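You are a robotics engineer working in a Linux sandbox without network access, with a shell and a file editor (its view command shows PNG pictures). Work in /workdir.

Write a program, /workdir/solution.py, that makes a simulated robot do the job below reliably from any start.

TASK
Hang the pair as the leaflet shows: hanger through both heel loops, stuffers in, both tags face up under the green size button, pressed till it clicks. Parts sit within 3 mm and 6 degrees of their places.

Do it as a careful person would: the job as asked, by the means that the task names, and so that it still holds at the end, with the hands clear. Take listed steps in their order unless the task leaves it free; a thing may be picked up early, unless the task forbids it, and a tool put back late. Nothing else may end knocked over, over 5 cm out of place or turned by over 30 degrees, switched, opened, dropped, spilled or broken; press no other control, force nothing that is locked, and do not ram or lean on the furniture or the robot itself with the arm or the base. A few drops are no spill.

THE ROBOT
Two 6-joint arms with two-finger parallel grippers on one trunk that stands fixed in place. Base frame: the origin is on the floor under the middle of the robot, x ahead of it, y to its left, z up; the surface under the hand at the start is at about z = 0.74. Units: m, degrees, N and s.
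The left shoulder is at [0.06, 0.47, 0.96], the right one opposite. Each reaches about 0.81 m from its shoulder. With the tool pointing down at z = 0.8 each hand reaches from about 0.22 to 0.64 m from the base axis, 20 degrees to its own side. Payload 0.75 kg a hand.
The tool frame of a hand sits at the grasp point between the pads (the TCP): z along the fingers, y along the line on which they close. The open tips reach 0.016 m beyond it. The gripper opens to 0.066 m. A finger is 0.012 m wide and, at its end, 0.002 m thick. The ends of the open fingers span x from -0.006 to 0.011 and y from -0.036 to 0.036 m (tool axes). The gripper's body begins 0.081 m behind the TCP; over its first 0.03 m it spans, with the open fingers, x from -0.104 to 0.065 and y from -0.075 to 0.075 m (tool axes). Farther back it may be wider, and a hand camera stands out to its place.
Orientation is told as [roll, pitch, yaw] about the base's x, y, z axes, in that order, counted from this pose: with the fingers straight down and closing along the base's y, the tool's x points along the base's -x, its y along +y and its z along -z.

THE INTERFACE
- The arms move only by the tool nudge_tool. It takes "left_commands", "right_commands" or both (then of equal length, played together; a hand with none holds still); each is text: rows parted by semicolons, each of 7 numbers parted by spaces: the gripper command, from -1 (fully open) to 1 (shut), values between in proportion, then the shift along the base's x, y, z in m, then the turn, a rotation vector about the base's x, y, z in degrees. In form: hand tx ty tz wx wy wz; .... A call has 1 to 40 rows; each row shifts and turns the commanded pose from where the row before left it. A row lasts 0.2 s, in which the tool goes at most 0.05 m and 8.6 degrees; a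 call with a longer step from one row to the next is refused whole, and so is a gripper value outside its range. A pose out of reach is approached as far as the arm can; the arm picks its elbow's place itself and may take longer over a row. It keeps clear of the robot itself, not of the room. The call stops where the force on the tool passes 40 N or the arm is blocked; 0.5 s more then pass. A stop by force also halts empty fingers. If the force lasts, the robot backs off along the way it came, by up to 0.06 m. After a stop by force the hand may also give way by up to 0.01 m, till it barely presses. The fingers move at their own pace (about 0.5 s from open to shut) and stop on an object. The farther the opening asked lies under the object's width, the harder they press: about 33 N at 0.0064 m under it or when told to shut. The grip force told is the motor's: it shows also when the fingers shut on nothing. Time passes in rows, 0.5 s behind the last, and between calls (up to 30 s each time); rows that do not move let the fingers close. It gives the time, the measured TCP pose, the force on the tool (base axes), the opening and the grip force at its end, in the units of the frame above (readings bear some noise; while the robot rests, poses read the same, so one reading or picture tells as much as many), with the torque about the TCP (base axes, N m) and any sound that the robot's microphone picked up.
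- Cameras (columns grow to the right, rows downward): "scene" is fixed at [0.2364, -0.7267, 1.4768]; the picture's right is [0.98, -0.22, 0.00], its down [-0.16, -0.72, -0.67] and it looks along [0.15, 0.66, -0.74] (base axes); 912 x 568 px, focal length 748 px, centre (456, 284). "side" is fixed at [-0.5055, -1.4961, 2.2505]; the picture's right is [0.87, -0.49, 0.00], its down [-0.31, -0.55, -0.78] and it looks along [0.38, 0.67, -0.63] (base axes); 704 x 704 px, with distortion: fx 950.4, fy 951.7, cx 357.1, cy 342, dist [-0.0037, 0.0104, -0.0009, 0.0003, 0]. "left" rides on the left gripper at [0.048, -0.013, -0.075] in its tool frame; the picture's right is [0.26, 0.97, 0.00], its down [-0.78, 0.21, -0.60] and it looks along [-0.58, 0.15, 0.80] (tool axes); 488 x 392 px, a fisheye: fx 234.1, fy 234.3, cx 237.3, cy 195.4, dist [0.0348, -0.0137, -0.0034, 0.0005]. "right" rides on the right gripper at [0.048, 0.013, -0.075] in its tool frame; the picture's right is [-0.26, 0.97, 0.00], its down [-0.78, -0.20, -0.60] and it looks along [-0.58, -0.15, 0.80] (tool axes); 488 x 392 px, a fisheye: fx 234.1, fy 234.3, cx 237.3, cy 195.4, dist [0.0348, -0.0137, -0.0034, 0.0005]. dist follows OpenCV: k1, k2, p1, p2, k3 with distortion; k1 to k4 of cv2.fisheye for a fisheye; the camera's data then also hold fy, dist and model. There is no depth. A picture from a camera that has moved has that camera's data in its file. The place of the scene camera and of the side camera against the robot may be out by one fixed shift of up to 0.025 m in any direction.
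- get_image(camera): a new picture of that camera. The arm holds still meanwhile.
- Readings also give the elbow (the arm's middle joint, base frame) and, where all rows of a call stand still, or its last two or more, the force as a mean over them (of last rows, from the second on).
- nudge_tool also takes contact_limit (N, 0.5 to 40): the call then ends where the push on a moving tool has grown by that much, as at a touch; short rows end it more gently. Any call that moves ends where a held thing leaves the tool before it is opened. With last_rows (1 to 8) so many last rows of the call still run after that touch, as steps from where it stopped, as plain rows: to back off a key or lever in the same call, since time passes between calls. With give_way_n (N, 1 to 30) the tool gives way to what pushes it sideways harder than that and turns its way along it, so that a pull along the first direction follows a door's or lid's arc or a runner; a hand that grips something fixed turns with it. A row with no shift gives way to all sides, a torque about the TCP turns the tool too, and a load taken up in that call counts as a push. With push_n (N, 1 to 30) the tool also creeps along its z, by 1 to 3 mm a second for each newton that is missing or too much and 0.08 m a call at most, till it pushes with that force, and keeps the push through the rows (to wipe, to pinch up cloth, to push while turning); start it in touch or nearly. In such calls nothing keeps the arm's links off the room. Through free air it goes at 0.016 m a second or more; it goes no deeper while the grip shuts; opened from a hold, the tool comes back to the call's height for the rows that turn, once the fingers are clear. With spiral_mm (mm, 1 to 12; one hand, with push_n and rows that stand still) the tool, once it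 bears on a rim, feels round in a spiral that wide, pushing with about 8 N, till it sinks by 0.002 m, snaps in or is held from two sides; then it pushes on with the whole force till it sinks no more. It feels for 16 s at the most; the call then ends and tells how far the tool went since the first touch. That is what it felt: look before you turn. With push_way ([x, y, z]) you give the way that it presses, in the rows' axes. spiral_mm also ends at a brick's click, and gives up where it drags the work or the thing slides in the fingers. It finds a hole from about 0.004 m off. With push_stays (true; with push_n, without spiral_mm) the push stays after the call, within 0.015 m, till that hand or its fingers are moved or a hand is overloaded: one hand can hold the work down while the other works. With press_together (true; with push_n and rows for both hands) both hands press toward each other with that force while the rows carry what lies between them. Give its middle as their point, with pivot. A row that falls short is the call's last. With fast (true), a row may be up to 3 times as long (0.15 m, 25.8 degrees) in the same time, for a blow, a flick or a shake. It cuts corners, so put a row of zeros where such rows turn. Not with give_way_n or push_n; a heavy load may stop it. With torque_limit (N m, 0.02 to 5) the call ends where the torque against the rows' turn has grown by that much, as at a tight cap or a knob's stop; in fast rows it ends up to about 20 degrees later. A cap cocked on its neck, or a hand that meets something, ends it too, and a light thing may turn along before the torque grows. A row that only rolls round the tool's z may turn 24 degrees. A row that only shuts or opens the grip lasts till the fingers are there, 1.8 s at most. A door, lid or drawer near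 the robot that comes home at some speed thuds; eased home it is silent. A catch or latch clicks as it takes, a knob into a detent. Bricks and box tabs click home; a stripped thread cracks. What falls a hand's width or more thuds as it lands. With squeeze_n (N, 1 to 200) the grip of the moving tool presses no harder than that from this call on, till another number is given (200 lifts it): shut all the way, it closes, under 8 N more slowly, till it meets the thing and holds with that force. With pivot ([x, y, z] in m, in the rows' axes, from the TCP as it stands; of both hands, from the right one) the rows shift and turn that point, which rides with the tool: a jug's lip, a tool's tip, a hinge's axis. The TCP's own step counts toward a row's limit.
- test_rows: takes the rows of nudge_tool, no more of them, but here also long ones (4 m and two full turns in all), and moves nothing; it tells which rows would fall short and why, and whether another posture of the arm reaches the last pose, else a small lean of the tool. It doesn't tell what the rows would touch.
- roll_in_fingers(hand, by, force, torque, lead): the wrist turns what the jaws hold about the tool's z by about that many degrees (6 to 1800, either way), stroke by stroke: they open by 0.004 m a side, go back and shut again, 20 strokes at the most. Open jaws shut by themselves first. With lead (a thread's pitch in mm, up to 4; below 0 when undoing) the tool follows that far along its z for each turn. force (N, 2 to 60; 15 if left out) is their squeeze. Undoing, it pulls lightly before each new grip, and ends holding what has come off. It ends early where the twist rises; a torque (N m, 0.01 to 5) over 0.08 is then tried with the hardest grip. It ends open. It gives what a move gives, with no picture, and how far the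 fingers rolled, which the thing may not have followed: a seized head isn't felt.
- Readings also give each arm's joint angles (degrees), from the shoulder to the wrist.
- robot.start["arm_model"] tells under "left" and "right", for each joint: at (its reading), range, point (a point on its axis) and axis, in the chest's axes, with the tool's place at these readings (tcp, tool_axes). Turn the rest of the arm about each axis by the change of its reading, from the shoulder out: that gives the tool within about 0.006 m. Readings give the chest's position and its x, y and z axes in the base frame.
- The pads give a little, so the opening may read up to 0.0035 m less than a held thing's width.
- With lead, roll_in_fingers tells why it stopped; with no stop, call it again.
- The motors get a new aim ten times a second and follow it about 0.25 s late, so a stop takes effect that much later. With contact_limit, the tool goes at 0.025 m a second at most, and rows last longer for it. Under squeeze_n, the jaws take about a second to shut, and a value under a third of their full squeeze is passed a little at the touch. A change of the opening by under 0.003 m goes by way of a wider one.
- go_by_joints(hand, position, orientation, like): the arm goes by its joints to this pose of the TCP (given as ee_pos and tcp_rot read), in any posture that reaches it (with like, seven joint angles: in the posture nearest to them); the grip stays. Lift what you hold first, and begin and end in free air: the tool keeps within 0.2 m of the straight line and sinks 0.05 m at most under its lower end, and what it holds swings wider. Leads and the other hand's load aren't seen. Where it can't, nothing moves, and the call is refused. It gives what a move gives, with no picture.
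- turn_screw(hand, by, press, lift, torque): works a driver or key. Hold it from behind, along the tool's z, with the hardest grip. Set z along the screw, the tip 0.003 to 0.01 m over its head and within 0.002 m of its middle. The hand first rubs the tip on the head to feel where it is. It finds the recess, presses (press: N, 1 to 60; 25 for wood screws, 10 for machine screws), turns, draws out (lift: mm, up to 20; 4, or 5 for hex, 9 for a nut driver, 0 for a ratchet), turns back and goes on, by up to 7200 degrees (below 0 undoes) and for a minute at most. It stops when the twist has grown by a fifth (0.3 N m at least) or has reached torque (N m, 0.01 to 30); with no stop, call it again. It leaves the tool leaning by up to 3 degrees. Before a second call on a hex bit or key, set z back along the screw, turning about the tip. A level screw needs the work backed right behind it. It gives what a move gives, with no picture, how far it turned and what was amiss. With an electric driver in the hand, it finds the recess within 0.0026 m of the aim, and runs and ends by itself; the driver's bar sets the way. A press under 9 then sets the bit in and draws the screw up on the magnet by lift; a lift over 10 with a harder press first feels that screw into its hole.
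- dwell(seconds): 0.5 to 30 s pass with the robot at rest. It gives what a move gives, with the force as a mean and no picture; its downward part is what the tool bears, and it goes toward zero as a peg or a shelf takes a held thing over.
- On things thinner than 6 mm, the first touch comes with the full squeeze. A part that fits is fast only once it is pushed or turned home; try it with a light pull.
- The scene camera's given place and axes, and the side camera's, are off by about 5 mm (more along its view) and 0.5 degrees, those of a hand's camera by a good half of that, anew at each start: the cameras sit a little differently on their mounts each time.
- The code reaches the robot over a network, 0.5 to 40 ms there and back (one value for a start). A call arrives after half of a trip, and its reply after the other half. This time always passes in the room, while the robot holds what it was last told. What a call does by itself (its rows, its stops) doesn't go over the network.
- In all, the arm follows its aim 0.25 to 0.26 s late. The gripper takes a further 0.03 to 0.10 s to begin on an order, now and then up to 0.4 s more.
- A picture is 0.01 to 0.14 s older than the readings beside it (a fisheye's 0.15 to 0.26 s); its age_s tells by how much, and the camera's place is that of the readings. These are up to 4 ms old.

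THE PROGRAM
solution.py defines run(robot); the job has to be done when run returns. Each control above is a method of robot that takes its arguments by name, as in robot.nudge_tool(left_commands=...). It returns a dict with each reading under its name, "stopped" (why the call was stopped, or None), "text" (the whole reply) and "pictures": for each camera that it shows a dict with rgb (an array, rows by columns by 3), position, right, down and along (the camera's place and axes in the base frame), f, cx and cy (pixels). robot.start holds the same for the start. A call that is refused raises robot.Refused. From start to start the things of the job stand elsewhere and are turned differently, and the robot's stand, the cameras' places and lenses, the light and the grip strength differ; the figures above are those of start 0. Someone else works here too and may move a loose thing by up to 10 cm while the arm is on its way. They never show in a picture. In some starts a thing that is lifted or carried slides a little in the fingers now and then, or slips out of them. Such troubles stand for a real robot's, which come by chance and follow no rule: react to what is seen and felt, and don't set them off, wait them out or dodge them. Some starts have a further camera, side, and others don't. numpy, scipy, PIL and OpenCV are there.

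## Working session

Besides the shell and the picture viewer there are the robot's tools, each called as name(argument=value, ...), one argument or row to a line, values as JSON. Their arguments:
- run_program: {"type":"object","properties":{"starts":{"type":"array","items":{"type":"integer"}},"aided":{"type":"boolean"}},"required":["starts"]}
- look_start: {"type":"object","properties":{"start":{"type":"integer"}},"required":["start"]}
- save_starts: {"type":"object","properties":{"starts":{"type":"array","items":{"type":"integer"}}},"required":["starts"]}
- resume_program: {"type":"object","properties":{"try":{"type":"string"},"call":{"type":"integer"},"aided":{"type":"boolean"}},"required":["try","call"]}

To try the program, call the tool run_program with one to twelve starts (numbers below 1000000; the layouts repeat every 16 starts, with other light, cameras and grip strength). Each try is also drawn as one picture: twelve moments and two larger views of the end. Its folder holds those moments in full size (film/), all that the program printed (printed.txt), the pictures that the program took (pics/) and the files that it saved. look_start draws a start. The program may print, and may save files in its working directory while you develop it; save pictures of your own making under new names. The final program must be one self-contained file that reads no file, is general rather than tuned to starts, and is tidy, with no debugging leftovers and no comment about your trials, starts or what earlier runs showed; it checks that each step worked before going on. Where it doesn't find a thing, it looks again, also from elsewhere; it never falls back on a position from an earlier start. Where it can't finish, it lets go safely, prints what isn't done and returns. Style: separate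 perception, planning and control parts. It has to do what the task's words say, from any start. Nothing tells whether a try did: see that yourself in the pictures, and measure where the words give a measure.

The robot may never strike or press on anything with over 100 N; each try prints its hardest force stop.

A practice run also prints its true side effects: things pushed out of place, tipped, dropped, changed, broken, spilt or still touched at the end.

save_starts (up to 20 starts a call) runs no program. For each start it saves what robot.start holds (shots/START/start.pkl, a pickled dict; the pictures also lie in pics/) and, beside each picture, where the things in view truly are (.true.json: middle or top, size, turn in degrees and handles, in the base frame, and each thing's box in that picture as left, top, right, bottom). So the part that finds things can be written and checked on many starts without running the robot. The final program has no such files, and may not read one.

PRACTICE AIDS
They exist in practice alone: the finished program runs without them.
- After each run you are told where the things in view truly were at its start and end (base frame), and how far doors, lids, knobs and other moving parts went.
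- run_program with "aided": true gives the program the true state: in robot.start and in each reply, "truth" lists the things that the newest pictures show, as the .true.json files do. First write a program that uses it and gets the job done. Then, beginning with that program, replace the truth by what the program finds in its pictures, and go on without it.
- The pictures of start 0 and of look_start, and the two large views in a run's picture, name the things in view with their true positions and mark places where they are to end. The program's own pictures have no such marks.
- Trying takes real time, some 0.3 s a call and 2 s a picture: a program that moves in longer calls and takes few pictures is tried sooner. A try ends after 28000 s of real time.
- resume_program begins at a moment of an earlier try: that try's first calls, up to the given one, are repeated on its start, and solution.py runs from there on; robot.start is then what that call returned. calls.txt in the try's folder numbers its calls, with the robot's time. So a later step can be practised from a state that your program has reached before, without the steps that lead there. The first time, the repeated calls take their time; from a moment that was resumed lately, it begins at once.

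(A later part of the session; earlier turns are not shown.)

```bash
cd /workdir; cat src/70_control.py; cat dev/e7.py; cat dev/debug.py; cat dev/build.py
```

```text
# ======================================================================================
# Control: the arms
# ======================================================================================

class Setback(Exception):
    """A move did not turn out as planned; the job looks again and tries anew."""


class Arm:
    """Moves one arm.  Its joints are soft and stick: each follows only while its command leads
    it by more than a dead band, whose edges are learnt from the readings.  At rest the command
    lies in the middle of the band, where the joint does not creep."""

    BAND = np.array([0.4, 1.7, 1.1, 0.6, 0.65, 0.55]) * DEG
    SAG = np.array([0.0, -0.7, -0.35, 0.0, 0.1, 0.0]) * DEG
    STIFFNESS = np.array([43.0, 265.0, 227.0, 10.0, 37.0, 10.0])
    WIGGLE = np.array([0, 0.7, 0, 0, 0, 0]) * DEG
    FINE = 1 / sigmas(0.3, 0.3)

    def __init__(self, robot, scene, hand):
        self.robot, self.scene, self.hand, self.tool = robot, scene, hand, scene.tools[hand]
        self.command = self.readings.copy()
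        self.low, self.high = self.SAG - self.BAND / 2, self.SAG + self.BAND / 2
        self.way, self.grip, self.heard = np.zeros(6), -1.0, ""

    @property
    def readings(self):
        return self.tool.joints.readings

    def _lead(self, way):
        """The edge of the band for joints that move this way, its middle for those that rest."""
        return (self.high + self.low) / 2 + way * (self.high - self.low) / 2

    def _take_in(self, reply):
        self.heard += reply["text"]
        for hand, tool in self.scene.tools.items():
            tool.read(read_pose(reply, hand))
            tool.gap = reply[hand + "_finger_gap"]
        if reply["stopped"]:
            self.command = self.readings
            raise Setback("the %s arm was stopped: %s" % (self.hand, reply["stopped"]))

    def hold_still(self, reply):
        """Commands the pose of this reply outright, so that the command is known from here on."""
        self.command = self.tool.linkage.solve(read_pose(reply, self.hand))
        self._take_in(self.robot.go_by_joints(
            hand=self.hand, position=reply[self.hand + "_ee_pos"], orientation=reply[self.hand + "_tcp_rot"],
            like=reply[self.hand + "_joint angles"]))

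    def _send(self, commands, **options):
        """Sends joint commands as rows of tool motion."""
        rows, pose = [], self.tool.linkage.forward(self.command)
        for command in commands:
            twist = twist_between(pose, self.tool.linkage.forward(command))
            pose = twisted(pose, twist)
            parts = max(1, math.ceil(max(np.linalg.norm(twist[:3]) / 0.048, np.linalg.norm(twist[3:]) / (8.4 * DEG))))
            numbers = np.r_[self.grip, twist[:3] / parts, twist[3:] / parts / DEG]
            rows += [" ".join("%.6f" % number for number in numbers)] * parts
        self.command = commands[-1]
        for first in range(0, len(rows), 40):
            text = "; ".join(rows[first:first + 40])
            self._take_in(self.robot.nudge_tool(**{self.hand + "_commands": text}, **options))

    def follow(self, path, learn=True):
        """Leads the joints along a path of readings.  Learning is for moves in free air."""
        start = aim = self.readings
        way, commands = np.zeros(6), []
        for target in path:
            step = target - aim
            moves = np.abs(step) > np.where(step * way > 0, 0, 0.02 * DEG)
            way = np.where(moves, np.sign(step), way)
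            if not commands and len(path) > 1:
                commands.append(aim + 0.8 * self._lead(way) + 0.2 * self._lead(0))
            aim = np.where(moves, target, aim)
            commands.append(aim + self._lead(way))
        # The robot passes over very small steps; a wiggle within the band makes it take the last one.
        last = commands[-1]
        self._send(commands + [last - self.WIGGLE * (way if way[1] else 0.6), last, last, aim + self._lead(0)])
        if learn:
            self._learn(aim - start, self.readings - start, way)

    def _learn(self, wanted, gone, way):
        far = np.abs(wanted).max() > 8 * DEG
        stuck = (way != 0) & ~far & (gone * way < 0.3 * np.abs(wanted) - 0.03 * DEG)
        change = 0.85 * (wanted - gone) + stuck * way * 0.08 * self.BAND
        both = far | (way == self.way) & ~stuck | (way == 0)
        self.high = self.high + change * (both | (way > 0))
        self.low = self.low + change * (both | (way < 0))
        band = np.clip(self.high - self.low, 0.5 * self.BAND, 2.2 * self.BAND)
        self.low, self.high = np.where(way > 0, (self.high - band, self.high), (self.low, self.low + band))
        self.way = np.where(way != 0, way * ~stuck, self.way)

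    def _fine_step(self, target):
        """The joint step that best reaches the target.  A joint that would have to turn back
        does so inexactly, so it stays put where the others can do without it."""
        jacobian = self.FINE[:, None] * self.tool.linkage.jacobian(self.readings)
        error = jacobian @ (target - self.readings)
        doubt = (0.06 * self.BAND * np.linalg.norm(jacobian, axis=0)) ** 2
        best = np.inf, None
        for free in itertools.product((0, 1), repeat=6):
            step = np.linalg.lstsq(jacobian * free, error, rcond=1e-9)[0] * free
            cost = np.sum((error - jacobian @ step) ** 2) + doubt @ (np.array(free) * np.where(step * self.way > 0, 0.2, 1))
            best = min(best, (cost, step), key=lambda option: option[0])
        return best[1]

    def distance_to(self, pose):
        """How far the tool is from a pose, with a degree counted as a millimetre."""
        return 0.3 * MM * np.linalg.norm(self.FINE * twist_between(self.tool.pose, pose))

    def reach(self, pose, tolerance=0.5 * MM, step=8 * MM, tries=4, learn=True):
        """Goes straight to a pose and works off what the soft joints leave."""
        if joint_room(self.tool.readings_for(pose)) < -9 * DEG:
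            raise Setback("a pose is out of the %s arm's reach" % self.hand)
        for _ in range(tries):
            distance = self.distance_to(pose)
            if distance < tolerance:
                break
            if distance > 3 * MM:
                self.follow(straight_path(self.tool, self.tool.pose, pose, step), learn)
            else:
                self.follow([self.readings + self._fine_step(self.tool.readings_for(pose))], learn)

    def travel(self, pose):
        """Goes to a pose over whatever is in between."""
        path = free_path(self.scene, self.tool, pose)
        if path is None:
            raise Setback("the %s hand has no free path" % self.hand)
        self.follow(path)

    def rise(self, height):
        """Goes up, drawing in where the arm is at its limit."""
        readings = self.tool.readings_for(raised(self.tool.pose, height))
        top = self.tool.pose_at(np.clip(readings, JOINT_LOW - 8 * DEG, JOINT_HIGH + 6 * DEG))
        self.follow(straight_path(self.tool, self.tool.pose, top, 12 * MM))

    def push_down(self, force):
        """Bears down on the fingertips with about that force, without pushing sideways."""
        wrench = np.r_[-force * UP, np.cross(self.tool.pose[:3, :3] @ FINGERTIP, -force * UP)]
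        bend = self.tool.linkage.jacobian(self.readings).T @ wrench / self.STIFFNESS
        goal = self.readings + self._lead(np.clip(bend / (0.3 * DEG), -1, 1)) + bend
        self._send([(self.command + goal) / 2, goal])

    def open_to(self, gap):
        self.grip = 1 - 2 * gap / FULL_GAP
        self._send([self.command])

    def shut(self, force):
        self.grip = 1.0
        self._send([self.command] * 2, squeeze_n=force)



def run(robot):
    robot=_Proxy(robot); job=Job(robot); rng=np.random.default_rng(0)
    for arm in job.arms.values(): arm.hold_still(robot.start); job.park(arm)
    for h,p,R in (('left',(.36,.25,.88),rot_x(.1)),('right',(.55,-.08,.9),rot_z(.3)@rot_x(.15)@rot_y(-.5)),('right',(.3,-.3,.9),rot_z(2.)@rot_y(.1))):
        arm=job.arms[h]; job.give_way_to(arm); P=frame(p,R@TOOL_DOWN); arm.travel(raised(P,.03)); _log('POSE',arm.readings/DEG)
        for k in range(9):
            if k==0 or k==5: Q=raised(P,-.002*k)
            else: Q=twisted(Q,rng.normal(0,1,6)*sigmas(.8,.4))
            c=_ST['call']; arm.reach(Q,tolerance=.4*MM); _log('reach',k,'calls',_ST['call']-c,'%.2f'%(arm.distance_to(Q)/MM))
        p0=arm.tool.pose; arm._send([arm.command]*10); _log('creep',twist_between(p0,arm.tool.pose)[:3]/MM)


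# ---------------- development hooks (not part of the final file) ----------------
import pickle as _pk, time as _tm, traceback as _tb, sys as _sys
np.set_printoptions(suppress=True, linewidth=200, precision=2)
_LOG = open('log.txt', 'w') if __name__ != 'sol' else None
_ST = {'clock': 0.0, 'pic': 0, 'call': 0, 'truth': None}
_KINDS = {k.name: k for k in [v for v in list(globals().values()) if isinstance(v, Kind)] + OTHER_BUTTONS}
def _log(*a):
    print('%6.1f' % _ST['clock'], *a, file=_LOG, flush=True)
class _Proxy:
    def __init__(s, r): s.r = r; s.start = r.start; s.Refused = r.Refused
    def nudge_tool(s, **k):
        rep = s.r.nudge_tool(**k); _ST['clock'] = rep['clock']; _ST['call'] += 1; _ST['last'] = rep
        extra = [l for l in rep['text'].split('\n') if not l.startswith(('left', 'right', 'clock', 'chest', 'taken'))]
        if extra or rep['stopped']: _log('   TEXT', rep['stopped'], extra)
        return rep
    def go_by_joints(s, **k):
        _ST['call'] += 1; return s.r.go_by_joints(**k)
    def get_image(s, **k):
        rep = s.r.get_image(**k); _ST['pic'] += 1; _ST['call'] += 1; _ST['data'] = rep['pictures'][k['camera']]; _ST['truth'] = rep.get('truth'); return rep
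def _state(sc):
    fr = sc.belief.frames
    return dict(cov=np.float32(sc.belief.covariance) if False else sc.belief.covariance.copy(), frames=[dict(local=f.local, parent=fr.index(f.parent) if f.parent is not None else None,
        **{k: getattr(f, k) for k in ('readings', 'offsets', 'gap', 'found', 'leftness', 'finger_fits', 'told_mount') if hasattr(f, k)}, kind=f.kind.name if hasattr(f, 'kind') else None) for f in fr],
        bare=np.packbits(sc.table.bare), strange=np.packbits(sc.table.strange), cams=list(sc.cameras))
def _wrap(cls, name):
    def deco(fn):
        old = getattr(cls, name)
        setattr(cls, name, lambda s, *a, **k: fn(old, s, *a, **k))
    return deco
_CEN = {'light blue trainer': 82.3, 'studded hanger': -25.7, 'kraft tag': -19.9, 'barcode tag': -19.9}
if _LOG:
    os.makedirs('st', exist_ok=True)
    @_wrap(Job, 'look')
    def _(old, s, camera, *watched):
        before = _state(s.scene); t0 = _tm.process_time(); out = old(s, camera, *watched); d = dict(_ST['data'])
        d['rgb'] = cv2.imencode('.png', d['rgb'])[1]
        _pk.dump(dict(before=before, after=_state(s.scene), camera=camera, data=d, truth=_ST['truth'], watched=[s.scene.things.index(t) for t in watched]), open('st/%03d.pkl' % _ST['pic'], 'wb'))
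        _log('  pic', _ST['pic'], 'call', _ST['call'], camera, '%.1fs' % (_tm.process_time() - t0), ' '.join('%s%s:%.2f/%d/%.0f%s' % ('*' * (t in watched), t.name[:3], x.fit.merit, x.fit.count, x.fit.surprise, '' if x.good else '!') for t, x in out.items()))
        for t in watched:
            if t.held:
                g = s.__dict__.get('_grasp'); e = twist_between(inverse(g.pose), t.local); tip = FINGERTIP - t.local[:3, 3]
                _log('     in hand', (e[:3] + np.cross(e[3:], tip)) / MM, e[3:] / DEG, 'gap %.1f' % (t.parent.gap / MM))
        return out
    @_wrap(Arm, 'follow')
    def _(old, s, path, learn=True):
        q0 = s.readings; w0 = s.way
        try: old(s, path, learn)
        finally:
            e = twist_between(s.tool.pose_at(path[-1]), s.tool.pose); m = twist_between(s.tool.pose_at(q0), s.tool.pose_at(path[-1]))
            _log('    mv', s.hand[0], 'n%d %.1fmm' % (len(path), np.linalg.norm(m[:3]) / MM), 'err', np.round(e[:3] / MM, 1), np.round(e[3:] / DEG, 1), 'dq', np.clip((path[-1] - q0) / DEG, -9, 9), 'qe', (s.readings - path[-1]) / DEG, ''.join('r' if a != b else '.' for a, b in zip(w0, s.way)), 'lo', s.low / DEG, 'hi', s.high / DEG)
    @_wrap(Arm, 'push_down')
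    def _(old, s, f):
        p = s.tool.pose; old(s, f); e = twist_between(p, s.tool.pose); _log('    push', f, e[:3] / MM, e[3:] / DEG, _ST['last'][s.hand + '_contact_force'])
    @_wrap(Arm, 'shut')
    def _(old, s, f):
        old(s, f); _log('  shut', f, 'gap %.1f' % (s.tool.gap / MM), _ST['last'][s.hand + '_gripper_force'])
    @_wrap(Job, 'steer')
    def _(old, s, arm, aim, tol, check):
        try: old(s, arm, aim, tol, check)
        finally: e = twist_between(aim(), arm.tool.pose); _log('   steered', e[:3] / MM, e[3:] / DEG)
    @_wrap(Job, 'carry_out')
    def _(old, s, c, step):
        T = c.grasp.pose; s._grasp = c.grasp
        msg = 'CARRY %s %s %s tip %s lean %.0f%s roll %.0f cost %.1f from %s %.0f to %s %.0f call %d' % (c.thing.name, c.tool.hand, 'final' if c.final else 'aside', np.round(apply(T, FINGERTIP) / MM), math.degrees(math.acos(min(1, -T[2, 2]))), 'c' if T[2, 0] < -1e-3 else 'b', math.degrees(math.asin(T[2, 1])), c.cost, np.round(c.thing.pose[:3, 3] / MM), yaw_of(c.thing.pose) / DEG, np.round(c.goal.pose[:3, 3] / MM), yaw_of(c.goal.pose) / DEG, _ST['call'])
        _log(msg)
        try: old(s, c, step)
        except Setback as e: _log('SETBACK', e); raise
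        m = c.goal.miss(c.thing); _log('PLACED', c.thing.name, '%.1f mm %.1f %.1f deg' % (m[0] / MM, m[1] / DEG, m[2] / DEG), (inverse(c.goal.pose) @ c.thing.pose)[:3, 3] / MM)
    @_wrap(Scene, 'discover')
    def _(old, s, thing, cams):
        r = old(s, thing, cams); _log('  discover', thing.name, cams, r, np.round(thing.pose[:3, 3] / MM), '%.0f' % (yaw_of(thing.pose) / DEG), 'tilt %.0f' % (tilt_of(thing.pose) / DEG)); return r
    _run = run
    def run(robot):
        try: _run(_Proxy(robot))
        except Exception: _log('EXC', _tb.format_exc()); print(_tb.format_exc()[-300:])
        _log('END cpu %.0f pics %d calls %d' % (_tm.process_time(), _ST['pic'], _ST['call']))
import glob,sys
s=''.join(open(f).read() for f in sorted(glob.glob('/workdir/src/*.py')))
if 'final' not in sys.argv: s+=open('/workdir/dev/debug.py').read()
open('/workdir/solution.py','w').write(s); compile(s,'solution.py','exec'); print(len(s.split('\n')),'lines')
```

```bash
cd /workdir; cat src/80_job.py
```

```text
# ======================================================================================
# Control: the job
# ======================================================================================

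SQUEEZE = {HANGER: 25, LEFT_SHOE: 25, RIGHT_SHOE: 25, STUFFER: 12, KRAFT_TAG: 4, BARCODE_TAG: 4, BUTTON: 25}


class Job:
    """Works through the leaflet, looking after every move."""

    TRIES = 8

    def __init__(self, robot):
        self.robot, self.scene = robot, Scene(robot.start)
        self.arms = {hand: Arm(robot, self.scene, hand) for hand in HANDS}
        self.fixed_cameras = [name for name in self.scene.cameras if name not in HANDS]
        self.steps = leaflet_steps()
        self.planner = Planner(self.scene, self.steps)
        self.clicked = False

    # ---- looking ----

    def look(self, camera, *watched):
        picture = Picture(self.robot.get_image(camera=camera)["pictures"][camera])
        return self.scene.take_in(camera, picture, watched)

    def missing(self):
        return [thing for thing in self.scene.things if not thing.found and thing.parent is None]

    def discover(self, things, cameras):
        for thing in things:
            if self.scene.discover(thing, cameras) and thing.kind in SHOES:
                thing.leftness = 0.0
                for camera in cameras:
                    self.scene.weigh_side(camera, thing)

    def survey(self):
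        cameras = self.fixed_cameras + list(HANDS)
        for camera in cameras:
            self.scene.take_in(camera, Picture(self.robot.start["pictures"][camera]))
        self.discover(self.missing(), cameras)
        for camera in cameras:
            self.scene.map_table(camera)
        for arm in self.arms.values():
            arm.hold_still(self.robot.start)
            self.park(arm)
        self.look_round()
        for camera in self.fixed_cameras:
            self.scene.map_table(camera)

    def look_round(self):
        """Takes new pictures with the fixed cameras and looks in them for what is missing."""
        for camera in self.fixed_cameras:
            self.look(camera)
        self.discover(self.missing(), self.fixed_cameras)

    def search(self, thing, near=None):
        """Looks for a thing from ever more places."""
        for arm in self.arms.values():
            self.park(arm)
        self.look_round()
        spots = [np.array([x, y]) for x in (0.3, 0.55) for y in (0.0, -0.3, 0.3, -0.55, 0.55)]
        for spot in spots if near is None else [near[:2]] + sorted(spots, key=lambda spot: np.linalg.norm(spot - near[:2])):
            arm = self.arms["left" if spot[1] > 0 else "right"]
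            pose = lookout_pose(arm.tool, spot)
            if not thing.found and pose is not None:
                self.give_way_to(arm)
                arm.travel(pose)
                self.look(arm.hand)
                self.discover([thing], [arm.hand])
        if not thing.found:
            raise Setback("the %s is nowhere to be seen" % thing.name)

    # ---- moving ----

    def park(self, arm):
        if arm.distance_to(parking_pose(arm.tool)) > 0.04:
            arm.travel(parking_pose(arm.tool))

    def give_way_to(self, arm):
        for other in self.arms.values():
            if other is not arm:
                self.park(other)

    def steer(self, arm, aim, tolerance, check):
        """Moves and looks in turns until the tool is at the pose that aim() gives."""
        for _ in range(5):
            arm.reach(aim(), 0.6 * tolerance)
            check()
            if arm.distance_to(aim()) < tolerance:
                return
        if arm.distance_to(aim()) > 2.5 * tolerance:
            raise Setback("the %s hand does not get to its place" % arm.hand)

    def pick(self, arm, thing, grasp):
        planned, kind = thing.pose, thing.kind

        def aim(height):
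            return lambda: raised(thing.pose @ grasp.pose, height)

        def check():
            sighting = self.look(arm.hand, thing)[thing]
            if not sighting.good and not sighting.hidden:
                self.scene.lose(thing)
                self.discover([thing], [arm.hand])
                raise Setback("the %s is not where it was" % thing.name)
            change = twist_between(planned, thing.pose)
            if np.linalg.norm(change[:3]) > 0.025 or abs(change[5]) > 12 * DEG:
                raise Setback("the %s has moved" % thing.name)

        above = kind.mesh.vertices[:, 2].max() - apply(grasp.pose, FINGERTIP)[2]
        arm.grip = 1 - 2 * grasp.opening / FULL_GAP
        arm.travel(aim(above + 0.04)())
        thing.loosen(0.2 * thing.leeway() * (thing.parent is None))
        check()
        if kind in SHOES and not any(step.thing for step in self.steps if step.kind in SHOES):
            self.scene.weigh_side(arm.hand, thing)
            if thing.kind is not kind:
                raise Setback("this is the other shoe")
        self.steer(arm, aim(min(above, 0.022) + 8 * MM), 1.5 * MM, check)
        self.steer(arm, aim(0), 0.8 * MM, check)
        arm.shut(SQUEEZE[kind])
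        if abs(arm.tool.gap - grasp.width + 1.5 * MM) > 2.6 * MM + 0.08 * grasp.width:
            raise Setback("the grip on the %s is amiss" % thing.name)
        thing.attach(arm.tool)
        thing.loosen(0.1 * thing.leeway())
        self.check_load(arm, thing)

    def check_load(self, arm, thing, *watched):
        """Measures how the part now sits in the fingers."""
        thing.loosen(0.003 * thing.leeway())
        sighting = self.look(arm.hand, thing, *watched)[thing]
        if arm.tool.gap < 3 * MM or not sighting.good:
            raise Setback("the %s has slipped" % thing.name)

    def put(self, arm, thing, goal):
        def aim(shift):
            return lambda: goal.off(shift) @ inverse(thing.local)

        def check():
            self.check_load(arm, thing)

        engaged = goal.miss(thing)[0] < 8 * MM
        if not engaged:
            arm.rise(0.025)
            check()
            arm.travel(aim(goal.approach[0])())
            check()
        for shift in goal.approach[-1 if engaged else 1:]:
            self.steer(arm, aim(shift), (0.7 if goal.base else 1.5) * MM, check)
        if thing.kind is BUTTON and goal.base:
            return self.press(arm, thing, goal)
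        arm.reach(aim(0.2 * MM * UP)(), tries=2, learn=False)
        check()
        if goal.miss(thing)[0] > 2.5 * MM:
            raise Setback("the %s does not go home" % thing.name)

    def press(self, arm, thing, goal):
        arm.heard = ""
        arm.reach(goal.pose @ inverse(thing.local), tries=1, learn=False)
        for force in range(5, 36, 5):
            if "click" in arm.heard:
                break
            arm.push_down(force)
        self.clicked = "click" in arm.heard
        arm.push_down(0)

    def let_go(self, arm, thing, grasp, goal):
        arm.open_to(grasp.opening)
        thing.stand(goal.base, goal.local[2, 3], sigmas((0.7, 0.7, 0.4), (0.5, 0.5, 1)))
        arm.rise(thing.kind.mesh.vertices[:, 2].max() - apply(grasp.pose, FINGERTIP)[2] + 0.02)
        if not self.look(arm.hand, thing)[thing].good:
            raise Setback("the %s did not stay in its place" % thing.name)

    def carry_out(self, carry, step):
        arm = self.arms[carry.tool.hand]
        self.give_way_to(arm)
        self.pick(arm, carry.thing, carry.grasp)
        self.put(arm, carry.thing, carry.goal)
        if carry.final:
            step.thing = carry.thing
        self.let_go(arm, carry.thing, carry.grasp, carry.goal)

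    def is_done(self, step):
        if step.thing is None or not step.thing.found:
            return False
        distance, turn, tilt = step.goal(self.scene).miss(step.thing)
        return distance < 1.8 * MM and max(turn, tilt) < 3 * DEG and (step.kind is not BUTTON or self.clicked)

    def complete(self, step):
        for _ in range(self.TRIES):
            for thing in [self.scene.one(JIG)] + self.planner.candidates(step):
                if not thing.found:
                    self.search(thing)
            carry = self.planner.next_carry(step)
            if carry is None:
                raise Setback("no hand can bring the %s" % step.kind.name)
            self.carry_out(carry, step)
            if self.is_done(step):
                return
        raise Setback("the %s would not go in its place" % step.kind.name)

    def do(self):
        self.survey()
        for step in self.steps:
            self.complete(step)
        for arm in self.arms.values():
            self.park(arm)


def run(robot):
    Job(robot).do()
```

```bash
cd /workdir; cat src/20_mesh.py src/25_parts.py
```

```text
# ======================================================================================
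# Models: meshes
# ======================================================================================

# Colours of the materials; they are used relative to each other, so a colour cast does no harm.
PALETTE = {
    "table": (74, 107, 92), "white": (221, 215, 207), "metal": (169, 166, 172),
    "blue": (35, 60, 90), "black": (47, 46, 47), "wood": (144, 110, 77),
    "kraft": (207, 168, 114), "print": (105, 83, 70), "cloth": (155, 177, 199),
    "purple": (136, 120, 176), "lining": (52, 45, 81), "sole": (147, 144, 151),
    "pulp": (135, 127, 114), "green": (32, 87, 44), "lit green": (79, 154, 94),
    "yellow": (198, 170, 52), "red": (181, 59, 59), "steel": (144, 140, 144), "unknown": (0, 0, 0),
}
MATERIAL = {name: index for index, name in enumerate(PALETTE)}


class Mesh:
    """Triangles with materials, joined from lofts given in millimetres."""

    def __init__(self, lofts):
        starts = np.cumsum([0] + [len(v) for v, _, _ in lofts])
        self.vertices = np.vstack([v for v, _, _ in lofts]) * MM
        self.faces = np.vstack([f + s for (_, f, _), s in zip(lofts, starts)])
        self.materials = np.concatenate([m for _, _, m in lofts])
        a, b, c = self.vertices[self.faces].transpose(1, 0, 2)
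        self.normals = unit(np.cross(b - a, c - a))
        self.offsets = np.sum(self.normals * a, axis=1)
        pairs = np.sort(self.faces[:, [0, 1, 1, 2, 2, 0]].reshape(-1, 2), axis=1)
        order = np.lexsort(pairs.T)
        self.edges = pairs[order[::2]]
        self.edge_faces = order.reshape(-1, 2) // 3
        one, other = self.edge_faces.T
        crease = np.sum(self.normals[one] * self.normals[other], axis=1) < 0.5
        self.marked = crease | (self.materials[one] != self.materials[other])
        self.centre = (self.vertices.min(0) + self.vertices.max(0)) / 2
        self.radius = np.linalg.norm(self.vertices - self.centre, axis=1).max()

    def placed(self, pose):
        """The mesh at a pose, as a loft for joining it to others."""
        return apply(pose, self.vertices) / MM, self.faces, self.materials

    def surface(self, spacing):
        """Points all over the surface, about one in each cube of that side."""
        corners = self.vertices[self.faces]
        longest = np.linalg.norm(corners - np.roll(corners, 1, axis=1), axis=2).max(axis=1)
        steps = np.ceil(1.5 * longest / spacing).astype(int)
        clouds = []
        for count in np.unique(steps):
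            a, b = np.triu_indices(count + 1)
            shares = np.c_[a, b - a, count - b] / count
            clouds.append((shares @ corners[steps == count]).reshape(-1, 3))
        points = np.vstack(clouds)
        points = points[np.argsort(-np.linalg.norm(points - self.centre, axis=1))]
        cubes = np.floor(points / spacing).astype(np.int64) @ (1, 1 << 16, 1 << 32)
        return points[np.unique(cubes, return_index=True)[1]]


def loft(rings, material, capped=True):
    """Closed surface through rings of points.  The material is one name, or one entry for
    each of first cap, bands and last cap: a name, or a list of names round the ring.  Without
    caps the last ring joins the first."""
    rings = np.asarray(rings, float)
    count, size = rings.shape[:2]
    vertices = rings.reshape(-1, 3)
    here, ahead = np.arange(size), (np.arange(size) + 1) % size
    strips = []
    for k in range(count - 1 if capped else count):
        low, high = k * size, (k + 1) % count * size
        strips.append(np.r_[np.c_[low + here, low + ahead, high + ahead],
                            np.c_[low + here, high + ahead, high + here]])
    if capped:
        vertices = np.vstack([vertices, rings[0].mean(0), rings[-1].mean(0)])
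        hub, last = np.full(size, count * size), (count - 1) * size
        strips = [np.c_[hub, ahead, here]] + strips + [np.c_[hub + 1, last + here, last + ahead]]
    names = [material] * len(strips) if isinstance(material, str) else material
    materials = [np.resize([MATERIAL[m] for m in np.atleast_1d(name)], len(strip))
                 for name, strip in zip(names, strips)]
    faces = np.vstack(strips)
    if np.linalg.det(vertices[faces]).sum() < 0:
        faces = faces[:, ::-1]
    return vertices, faces, np.concatenate(materials)


def level(outline, z):
    outline = np.asarray(outline, float)
    return np.c_[outline, np.full(len(outline), z)]


def prism(outline, bottom, top, material):
    return loft([level(outline, bottom), level(outline, top)], material)


def pierced(outline, hole, bottom, top, material):
    """A plate with a hole; the two outlines have their points in matching order."""
    rings = [level(hole, bottom), level(outline, bottom), level(outline, top), level(hole, top)]
    return loft(rings, material, capped=False)


def box(x0, x1, y0, y1, bottom, top, material):
    return prism([(x0, y0), (x1, y0), (x1, y1), (x0, y1)], bottom, top, material)


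def oval(x, y, half_x, half_y=None, power=2.0, size=16):
    angles = (np.arange(size) + 0.5) * 2 * math.pi / size
    round_ = np.c_[np.cos(angles), np.sin(angles)]
    shape = np.sign(round_) * np.abs(round_) ** (2 / power)
    outward = 2 / (1 + math.cos(math.pi / size))
    return shape * (half_x, half_y or half_x) * outward + (x, y)


def turned(x, y, profile, material, size=16):
    """Body of revolution from (radius, height) pairs."""
    return loft([level(oval(x, y, radius, size=size), z) for radius, z in profile], material)


def tube(path, radius, material, across=UP, size=8):
    path = np.asarray(path, float)
    along = unit(np.gradient(path, axis=0))
    side = unit(np.cross(along, across))
    section = oval(0, 0, radius, size=size)
    rings = (path[:, None] + section[:, :1] * side[:, None]
             + section[:, 1:] * np.cross(along, side)[:, None])
    return loft(rings, material)


def mirrored(half):
    """A whole outline from its half on the side of positive y."""
    return list(half) + [(x, -y) for x, y in reversed(half)]


# ======================================================================================
# Models: the parts (millimetres)
# ======================================================================================

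def finger_mesh(side, material, grow=0.0):
    """One finger in the tool frame, with its tip at y = 0."""
    sections = [(15.0, -1.4, 8.7, 0.0, 1.4), (-38.3, -20.7, 19.2, 5.4, 24.8),
                (-46.1, -23.5, 26.2, 6.2, 26.3), (-50.2, -25.0, 27.5, 6.6, 26.3),
                (-58.6, -28.1, 24.0, 7.4, 26.3)]
    rings = [level([(back - grow, side * (inner - grow)), (front + grow, side * (inner - grow)),
                    (front + grow, side * (outer + grow)), (back - grow, side * (outer + grow))], z)
             for z, back, front, inner, outer in sections]
    rings[0][:, 2] += grow
    return Mesh([loft(rings, material), box(-24, 26, side * 3, side * 26, -90, -53, "unknown")])


def hand_mesh():
    """The gripper's body, camera and wrist in the tool frame."""
    return Mesh([box(-104, 40, -75, 75, -125, -81, "unknown"),
                 box(30, 66, -35, 35, -110, -73, "unknown"),
                 box(-45, 45, -40, 40, -235, -125, "unknown")])


def jig_mesh():
    """Origin on the table under the middle of the pins, x toward the shoes."""
    base = [(-92, -60), (-2.4, -60), (-2.4, 60), (-92, 60)]
    lofts = [loft([level(base, 0), level(base, 5.3)], ["unknown", "table", "metal"]),
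             box(-71.6, -12.6, -19.4, 19.4, 5.3, 62, "blue"),
             box(-82, 6.7, -24, 24, 62, 70, "white")]
    for side in (-1, 1):
        lofts += [box(-41, -15.3, side * 24.2, side * 50, 62, 74, "white"),
                  turned(0, side * 13, [(2.6, 70.01), (2.6, 78), (1.2, 81)], "steel", 10)]
    return Mesh(lofts)


def hanger_mesh():
    """Origin under the plate between its holes, x toward the bar."""
    plate = np.array([(17, 0), (17, 13), (17, 22.1), (8, 22.1), (3, 22.1), (-6, 22.1), (-9.3, 17.4),
                      (-12.7, 12.8), (-16, 8.1), (-16, 0), (-3.5, 0), (3.5, 0)])
    hole = np.roll(oval(0, 13, 3.15, size=12), 1, axis=0)
    hook = [(-56 - 13 * math.sin(a), 13 * math.cos(a) - 13) for a in np.linspace(0, math.pi, 9)]
    lofts = [prism(mirrored([(-16, 8.1), (-38, 8.1), (-44, 2.5)]), 0, 4, "black"),
             tube([(18, -60, 2), (18, 60, 2)], 1.9, "black"),
             tube(level([(-43, 0)] + hook + [(-50.2, -26)], 2), 1.9, "black", size=6),
             turned(-28.1, 0, [(3.4, 4), (3.4, 14.4), (2.4, 17)], "black", 10)]
    for side in (-1, 1):
        lofts += [pierced(plate * (1, side), hole * (1, side), 0, 4, "black"),
                  turned(18, side * 60, [(1.9, 0.7), (1.9, 6.2)], "black", 8)]
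    return Mesh(lofts)


def tag_mesh(material):
    """Origin under the hole, the tail toward -x."""
    outline = mirrored([(9.2, 4), (9.2, 17.8), (7, 20), (0, 20), (-12, 20), (-46.7, 20), (-48.9, 17.8)])
    lofts = [pierced(outline, oval(0, 0, 4.3, size=14), 0, 1, material)]
    if material == "kraft":
        lofts.append(prism(oval(-24.8, 0, 13.3, size=20), 1, 1.05, "print"))
    else:
        lofts.append(box(-31, -21, -13.5, 13.5, 1, 1.05, "steel"))
    return Mesh(lofts)


def rest_mesh():
    """The board with the pedestals of the tags and the hanger."""
    return Mesh([box(-39.8, 39.8, -130, 130, 0, 7.7, "wood"), box(-20, 20, -45, -25, 7.7, 22, "wood"),
                 box(-20, 20, -110, -90, 7.7, 22, "wood"), box(-36, 30, 57, 73, 7.7, 22, "wood")])


def button_mesh(side, top):
    return Mesh([turned(0, 0, [(9.3, 0), (9.3, 15.4), (8.5, 16)], [side, side, top, top])])


def stuffer_mesh():
    """Origin under the middle, x along the longer width."""
    profile = [(3.5, 0), (0, 4.2), (0, 57), (1.3, 61.3), (4.9, 64)]
    return Mesh([loft([level(oval(0, 0, 19.8 - inset, 15.4 - inset, 2.38, 20), z)
                       for inset, z in profile], "pulp")])


# The left shoe's skin: rings from the sole up over the collar and down to the insole.  A row
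# holds a ring's Fourier terms: x in cos 0..3, sin 1..2; y in sin 1..4, cos 0..2; z in cos 0..4.
SHOE_X = [(88.5, 83.1, 1.4, -1.5, -0.5, -0.3), (86.7, 84.0, 1.7, 1.0, -1.3, -0.1),
          (88.3, 82.4, -0.2, 0.3, -0.6, 0.1), (86.2, 77.9, -0.3, 2.1, -1.1, 0.3),
          (69.3, 67.1, 2.4, -1.7, -0.5, 0.3), (57.2, 48.0, -1.1, 0.6, 0.4, -0.1),
          (47.2, 38.0, 0.6, -2.0, 0.0, -0.4), (44.4, 37.1, -0.8, -1.6, -0.9, -0.3),
          (42.7, 34.4, 0.8, -1.1, 0.2, -0.2), (44.9, 30.0, 2.3, 0.9, 0.1, 0.3),
          (48.0, 31.5, 0.0, -1.5, 0.0, 0.0)]
SHOE_Y = [(32.7, 6.1, 5.7, -1.6, -1.0, 0.7, 0.8), (38.3, 2.5, 7.1, -1.7, 0.2, -0.4, -1.2),
          (36.1, 2.0, 6.6, -2.2, 0.3, -0.6, -1.1), (34.9, 1.1, 5.0, -2.9, 0.0, -0.3, -1.6),
          (34.1, 3.5, 5.7, 1.0, 0.3, 0.2, -1.1), (29.8, 2.1, 7.9, 0.8, 0.1, -0.1, -0.2),
          (28.1, -0.7, 0.8, -0.6, 0.2, 0.2, 0.2), (28.5, 0.5, 1.1, 0.2, -0.1, 0.3, -0.1),
          (23.3, 1.4, 1.1, 0.2, -0.1, -0.2, 0.3), (21.2, 0.9, 2.2, 0.4, -0.3, 0.0, -0.2),
          (21.6, 0.0, 2.4, 0.0, 0.0, 0.0, 0.0)]
SHOE_Z = [(3.2, 4.6, 1.6, 0.2, 0.2), (5.7, 2.3, 2.9, 1.8, 1.0), (19.5, -2.5, 3.1, 1.2, 0.1),
          (30.2, -3.0, 7.8, -2.8, -2.7), (39.4, 2.1, 3.7, 0.0, 0.4), (60.8, -1.6, -2.0, -2.4, 0.8),
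          (66.6, 5.0, 7.2, -1.3, -2.0), (68.5, 6.9, 9.5, 1.0, -1.7), (73.7, 3.7, 7.1, 1.4, -1.3),
          (69.6, 4.3, 8.1, 0.9, -0.7), (20.0, 0.0, 0.0, 0.0, 0.0)]
SHOE_LOOP = [(4.9, 43.6), (4.1, 60.6), (-3.5, 67.6), (-6.4, 70.4), (-7.1, 77.0), (-2.6, 82.2),
             (3.4, 81.6), (6.6, 77.4), (7.7, 69.6), (8.4, 58.1)]
SHOE_STRAP = [(93.0, -30.5, 35.2), (92.6, -30.6, 60.3), (93.7, -18.1, 73.2), (96.6, 0.9, 75.1),
              (94.2, 20.6, 71.5), (91.6, 32.2, 59.2), (91.9, 34.9, 37.1)]


def shoe_mesh(side):
    """Origin on the table under the heel loop, x toward the toe; side is 1 for the left shoe."""
    size = 28
    angles = np.outer(np.arange(5), np.arange(size)) * 2 * math.pi / size
    cos, sin = np.cos(angles), np.sin(angles)
    rings = np.stack([SHOE_X @ np.r_[cos[:4], sin[1:3]], side * (SHOE_Y @ np.r_[sin[1:], cos[:3]]),
                      SHOE_Z @ cos], axis=-1)

    def heel(width, rear, front, border=1):
        return [rear if k < width else "unknown" if k < width + border else front
                for k in np.abs(np.arange(size) + 0.5 - size / 2)]

    collar = heel(10, "purple", "cloth")
    skin = loft(rings, ["unknown", "sole", "sole", heel(4, "purple", "cloth", 3), "cloth", "cloth", "cloth",
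                        collar, collar, collar, heel(10, "lining", "unknown"), "lining"])
    path = np.array(SHOE_LOOP)
    out = unit(np.gradient(path, axis=0)) @ [[0, 0.5], [-0.5, 0]]
    loop = loft([[(a[0], -4.8, a[1]), (a[0], 4.8, a[1]), (b[0], 4.8, b[1]), (b[0], -4.8, b[1])]
                 for a, b in zip(path + out, path - out)], "cloth")
    path = np.array(SHOE_STRAP) * (1, side, 1)
    out = unit((path - (0, 0, 30)) * (0, 1, 1))
    half = 9 * ((1, 0, 0) - 0.38 * out * np.maximum(out[:, 2:], 0.3))
    strap = loft(np.stack([path - half, path + half, path + half - 5 * out, path - half - 5 * out], 1), "cloth")
    return Mesh([skin, loop, strap])


@dataclass(eq=False)
class Kind:
    """A sort of thing: its shape, the materials to look for, the turn after which it looks the
    same, and how far the shape may be off the real one."""
    name: str
    mesh: Mesh
    colours: tuple
    period: float = 2 * math.pi
    roughness: float = 0.25 * MM
    skin: np.ndarray = field(init=False)
    hull: np.ndarray = field(init=False)

    def __post_init__(self):
        self.skin = self.mesh.surface(1.5 * MM)
        self.hull = self.mesh.surface(max(4 * MM, self.mesh.radius / 12))


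ROUND = 1e-6
JIG = Kind("jig", jig_mesh(), ("blue", "white", "metal"), roughness=0.35 * MM)
REST = Kind("rest", rest_mesh(), ("wood", "kraft"), roughness=0.5 * MM)
HANGER = Kind("hanger", hanger_mesh(), ("black",))
KRAFT_TAG = Kind("kraft tag", tag_mesh("kraft"), ("kraft",))
BARCODE_TAG = Kind("barcode tag", tag_mesh("white"), ("white",))
LEFT_SHOE = Kind("left shoe", shoe_mesh(1), ("cloth", "purple", "lining"), roughness=0.5 * MM)
RIGHT_SHOE = Kind("right shoe", shoe_mesh(-1), ("cloth", "purple", "lining"), roughness=0.5 * MM)
STUFFER = Kind("stuffer", stuffer_mesh(), ("pulp",), period=math.pi)
BUTTON = Kind("green button", button_mesh("green", "lit green"), ("green", "lit green"), period=ROUND)
OTHER_BUTTONS = [Kind(colour + " button", button_mesh(colour, colour), (colour,), period=ROUND)
                 for colour in ("yellow", "red")]
SHOES = (LEFT_SHOE, RIGHT_SHOE)

FINGERS = [finger_mesh(side, "black") for side in (-1, 1)]
FINGER_MASKS = [finger_mesh(side, "unknown", grow=0.5) for side in (-1, 1)]
HAND = hand_mesh()

# The robot's own deck, which overhangs the table.
DECK_EDGE, DECK_TOP = 0.18, 0.835
DECK = Mesh([box(-200, DECK_EDGE / MM, -600, 600, 785, DECK_TOP / MM, "unknown")])


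def place(x, y, z, yaw=0):
    """A level pose given in millimetres and degrees."""
    return flat(x * MM, y * MM, z * MM, yaw * DEG)


# Where the rest offers its parts.
ON_REST = {HANGER: place(17.1, 65, 22), KRAFT_TAG: place(20, -35.3, 22), BARCODE_TAG: place(20, -100.3, 22)}
```

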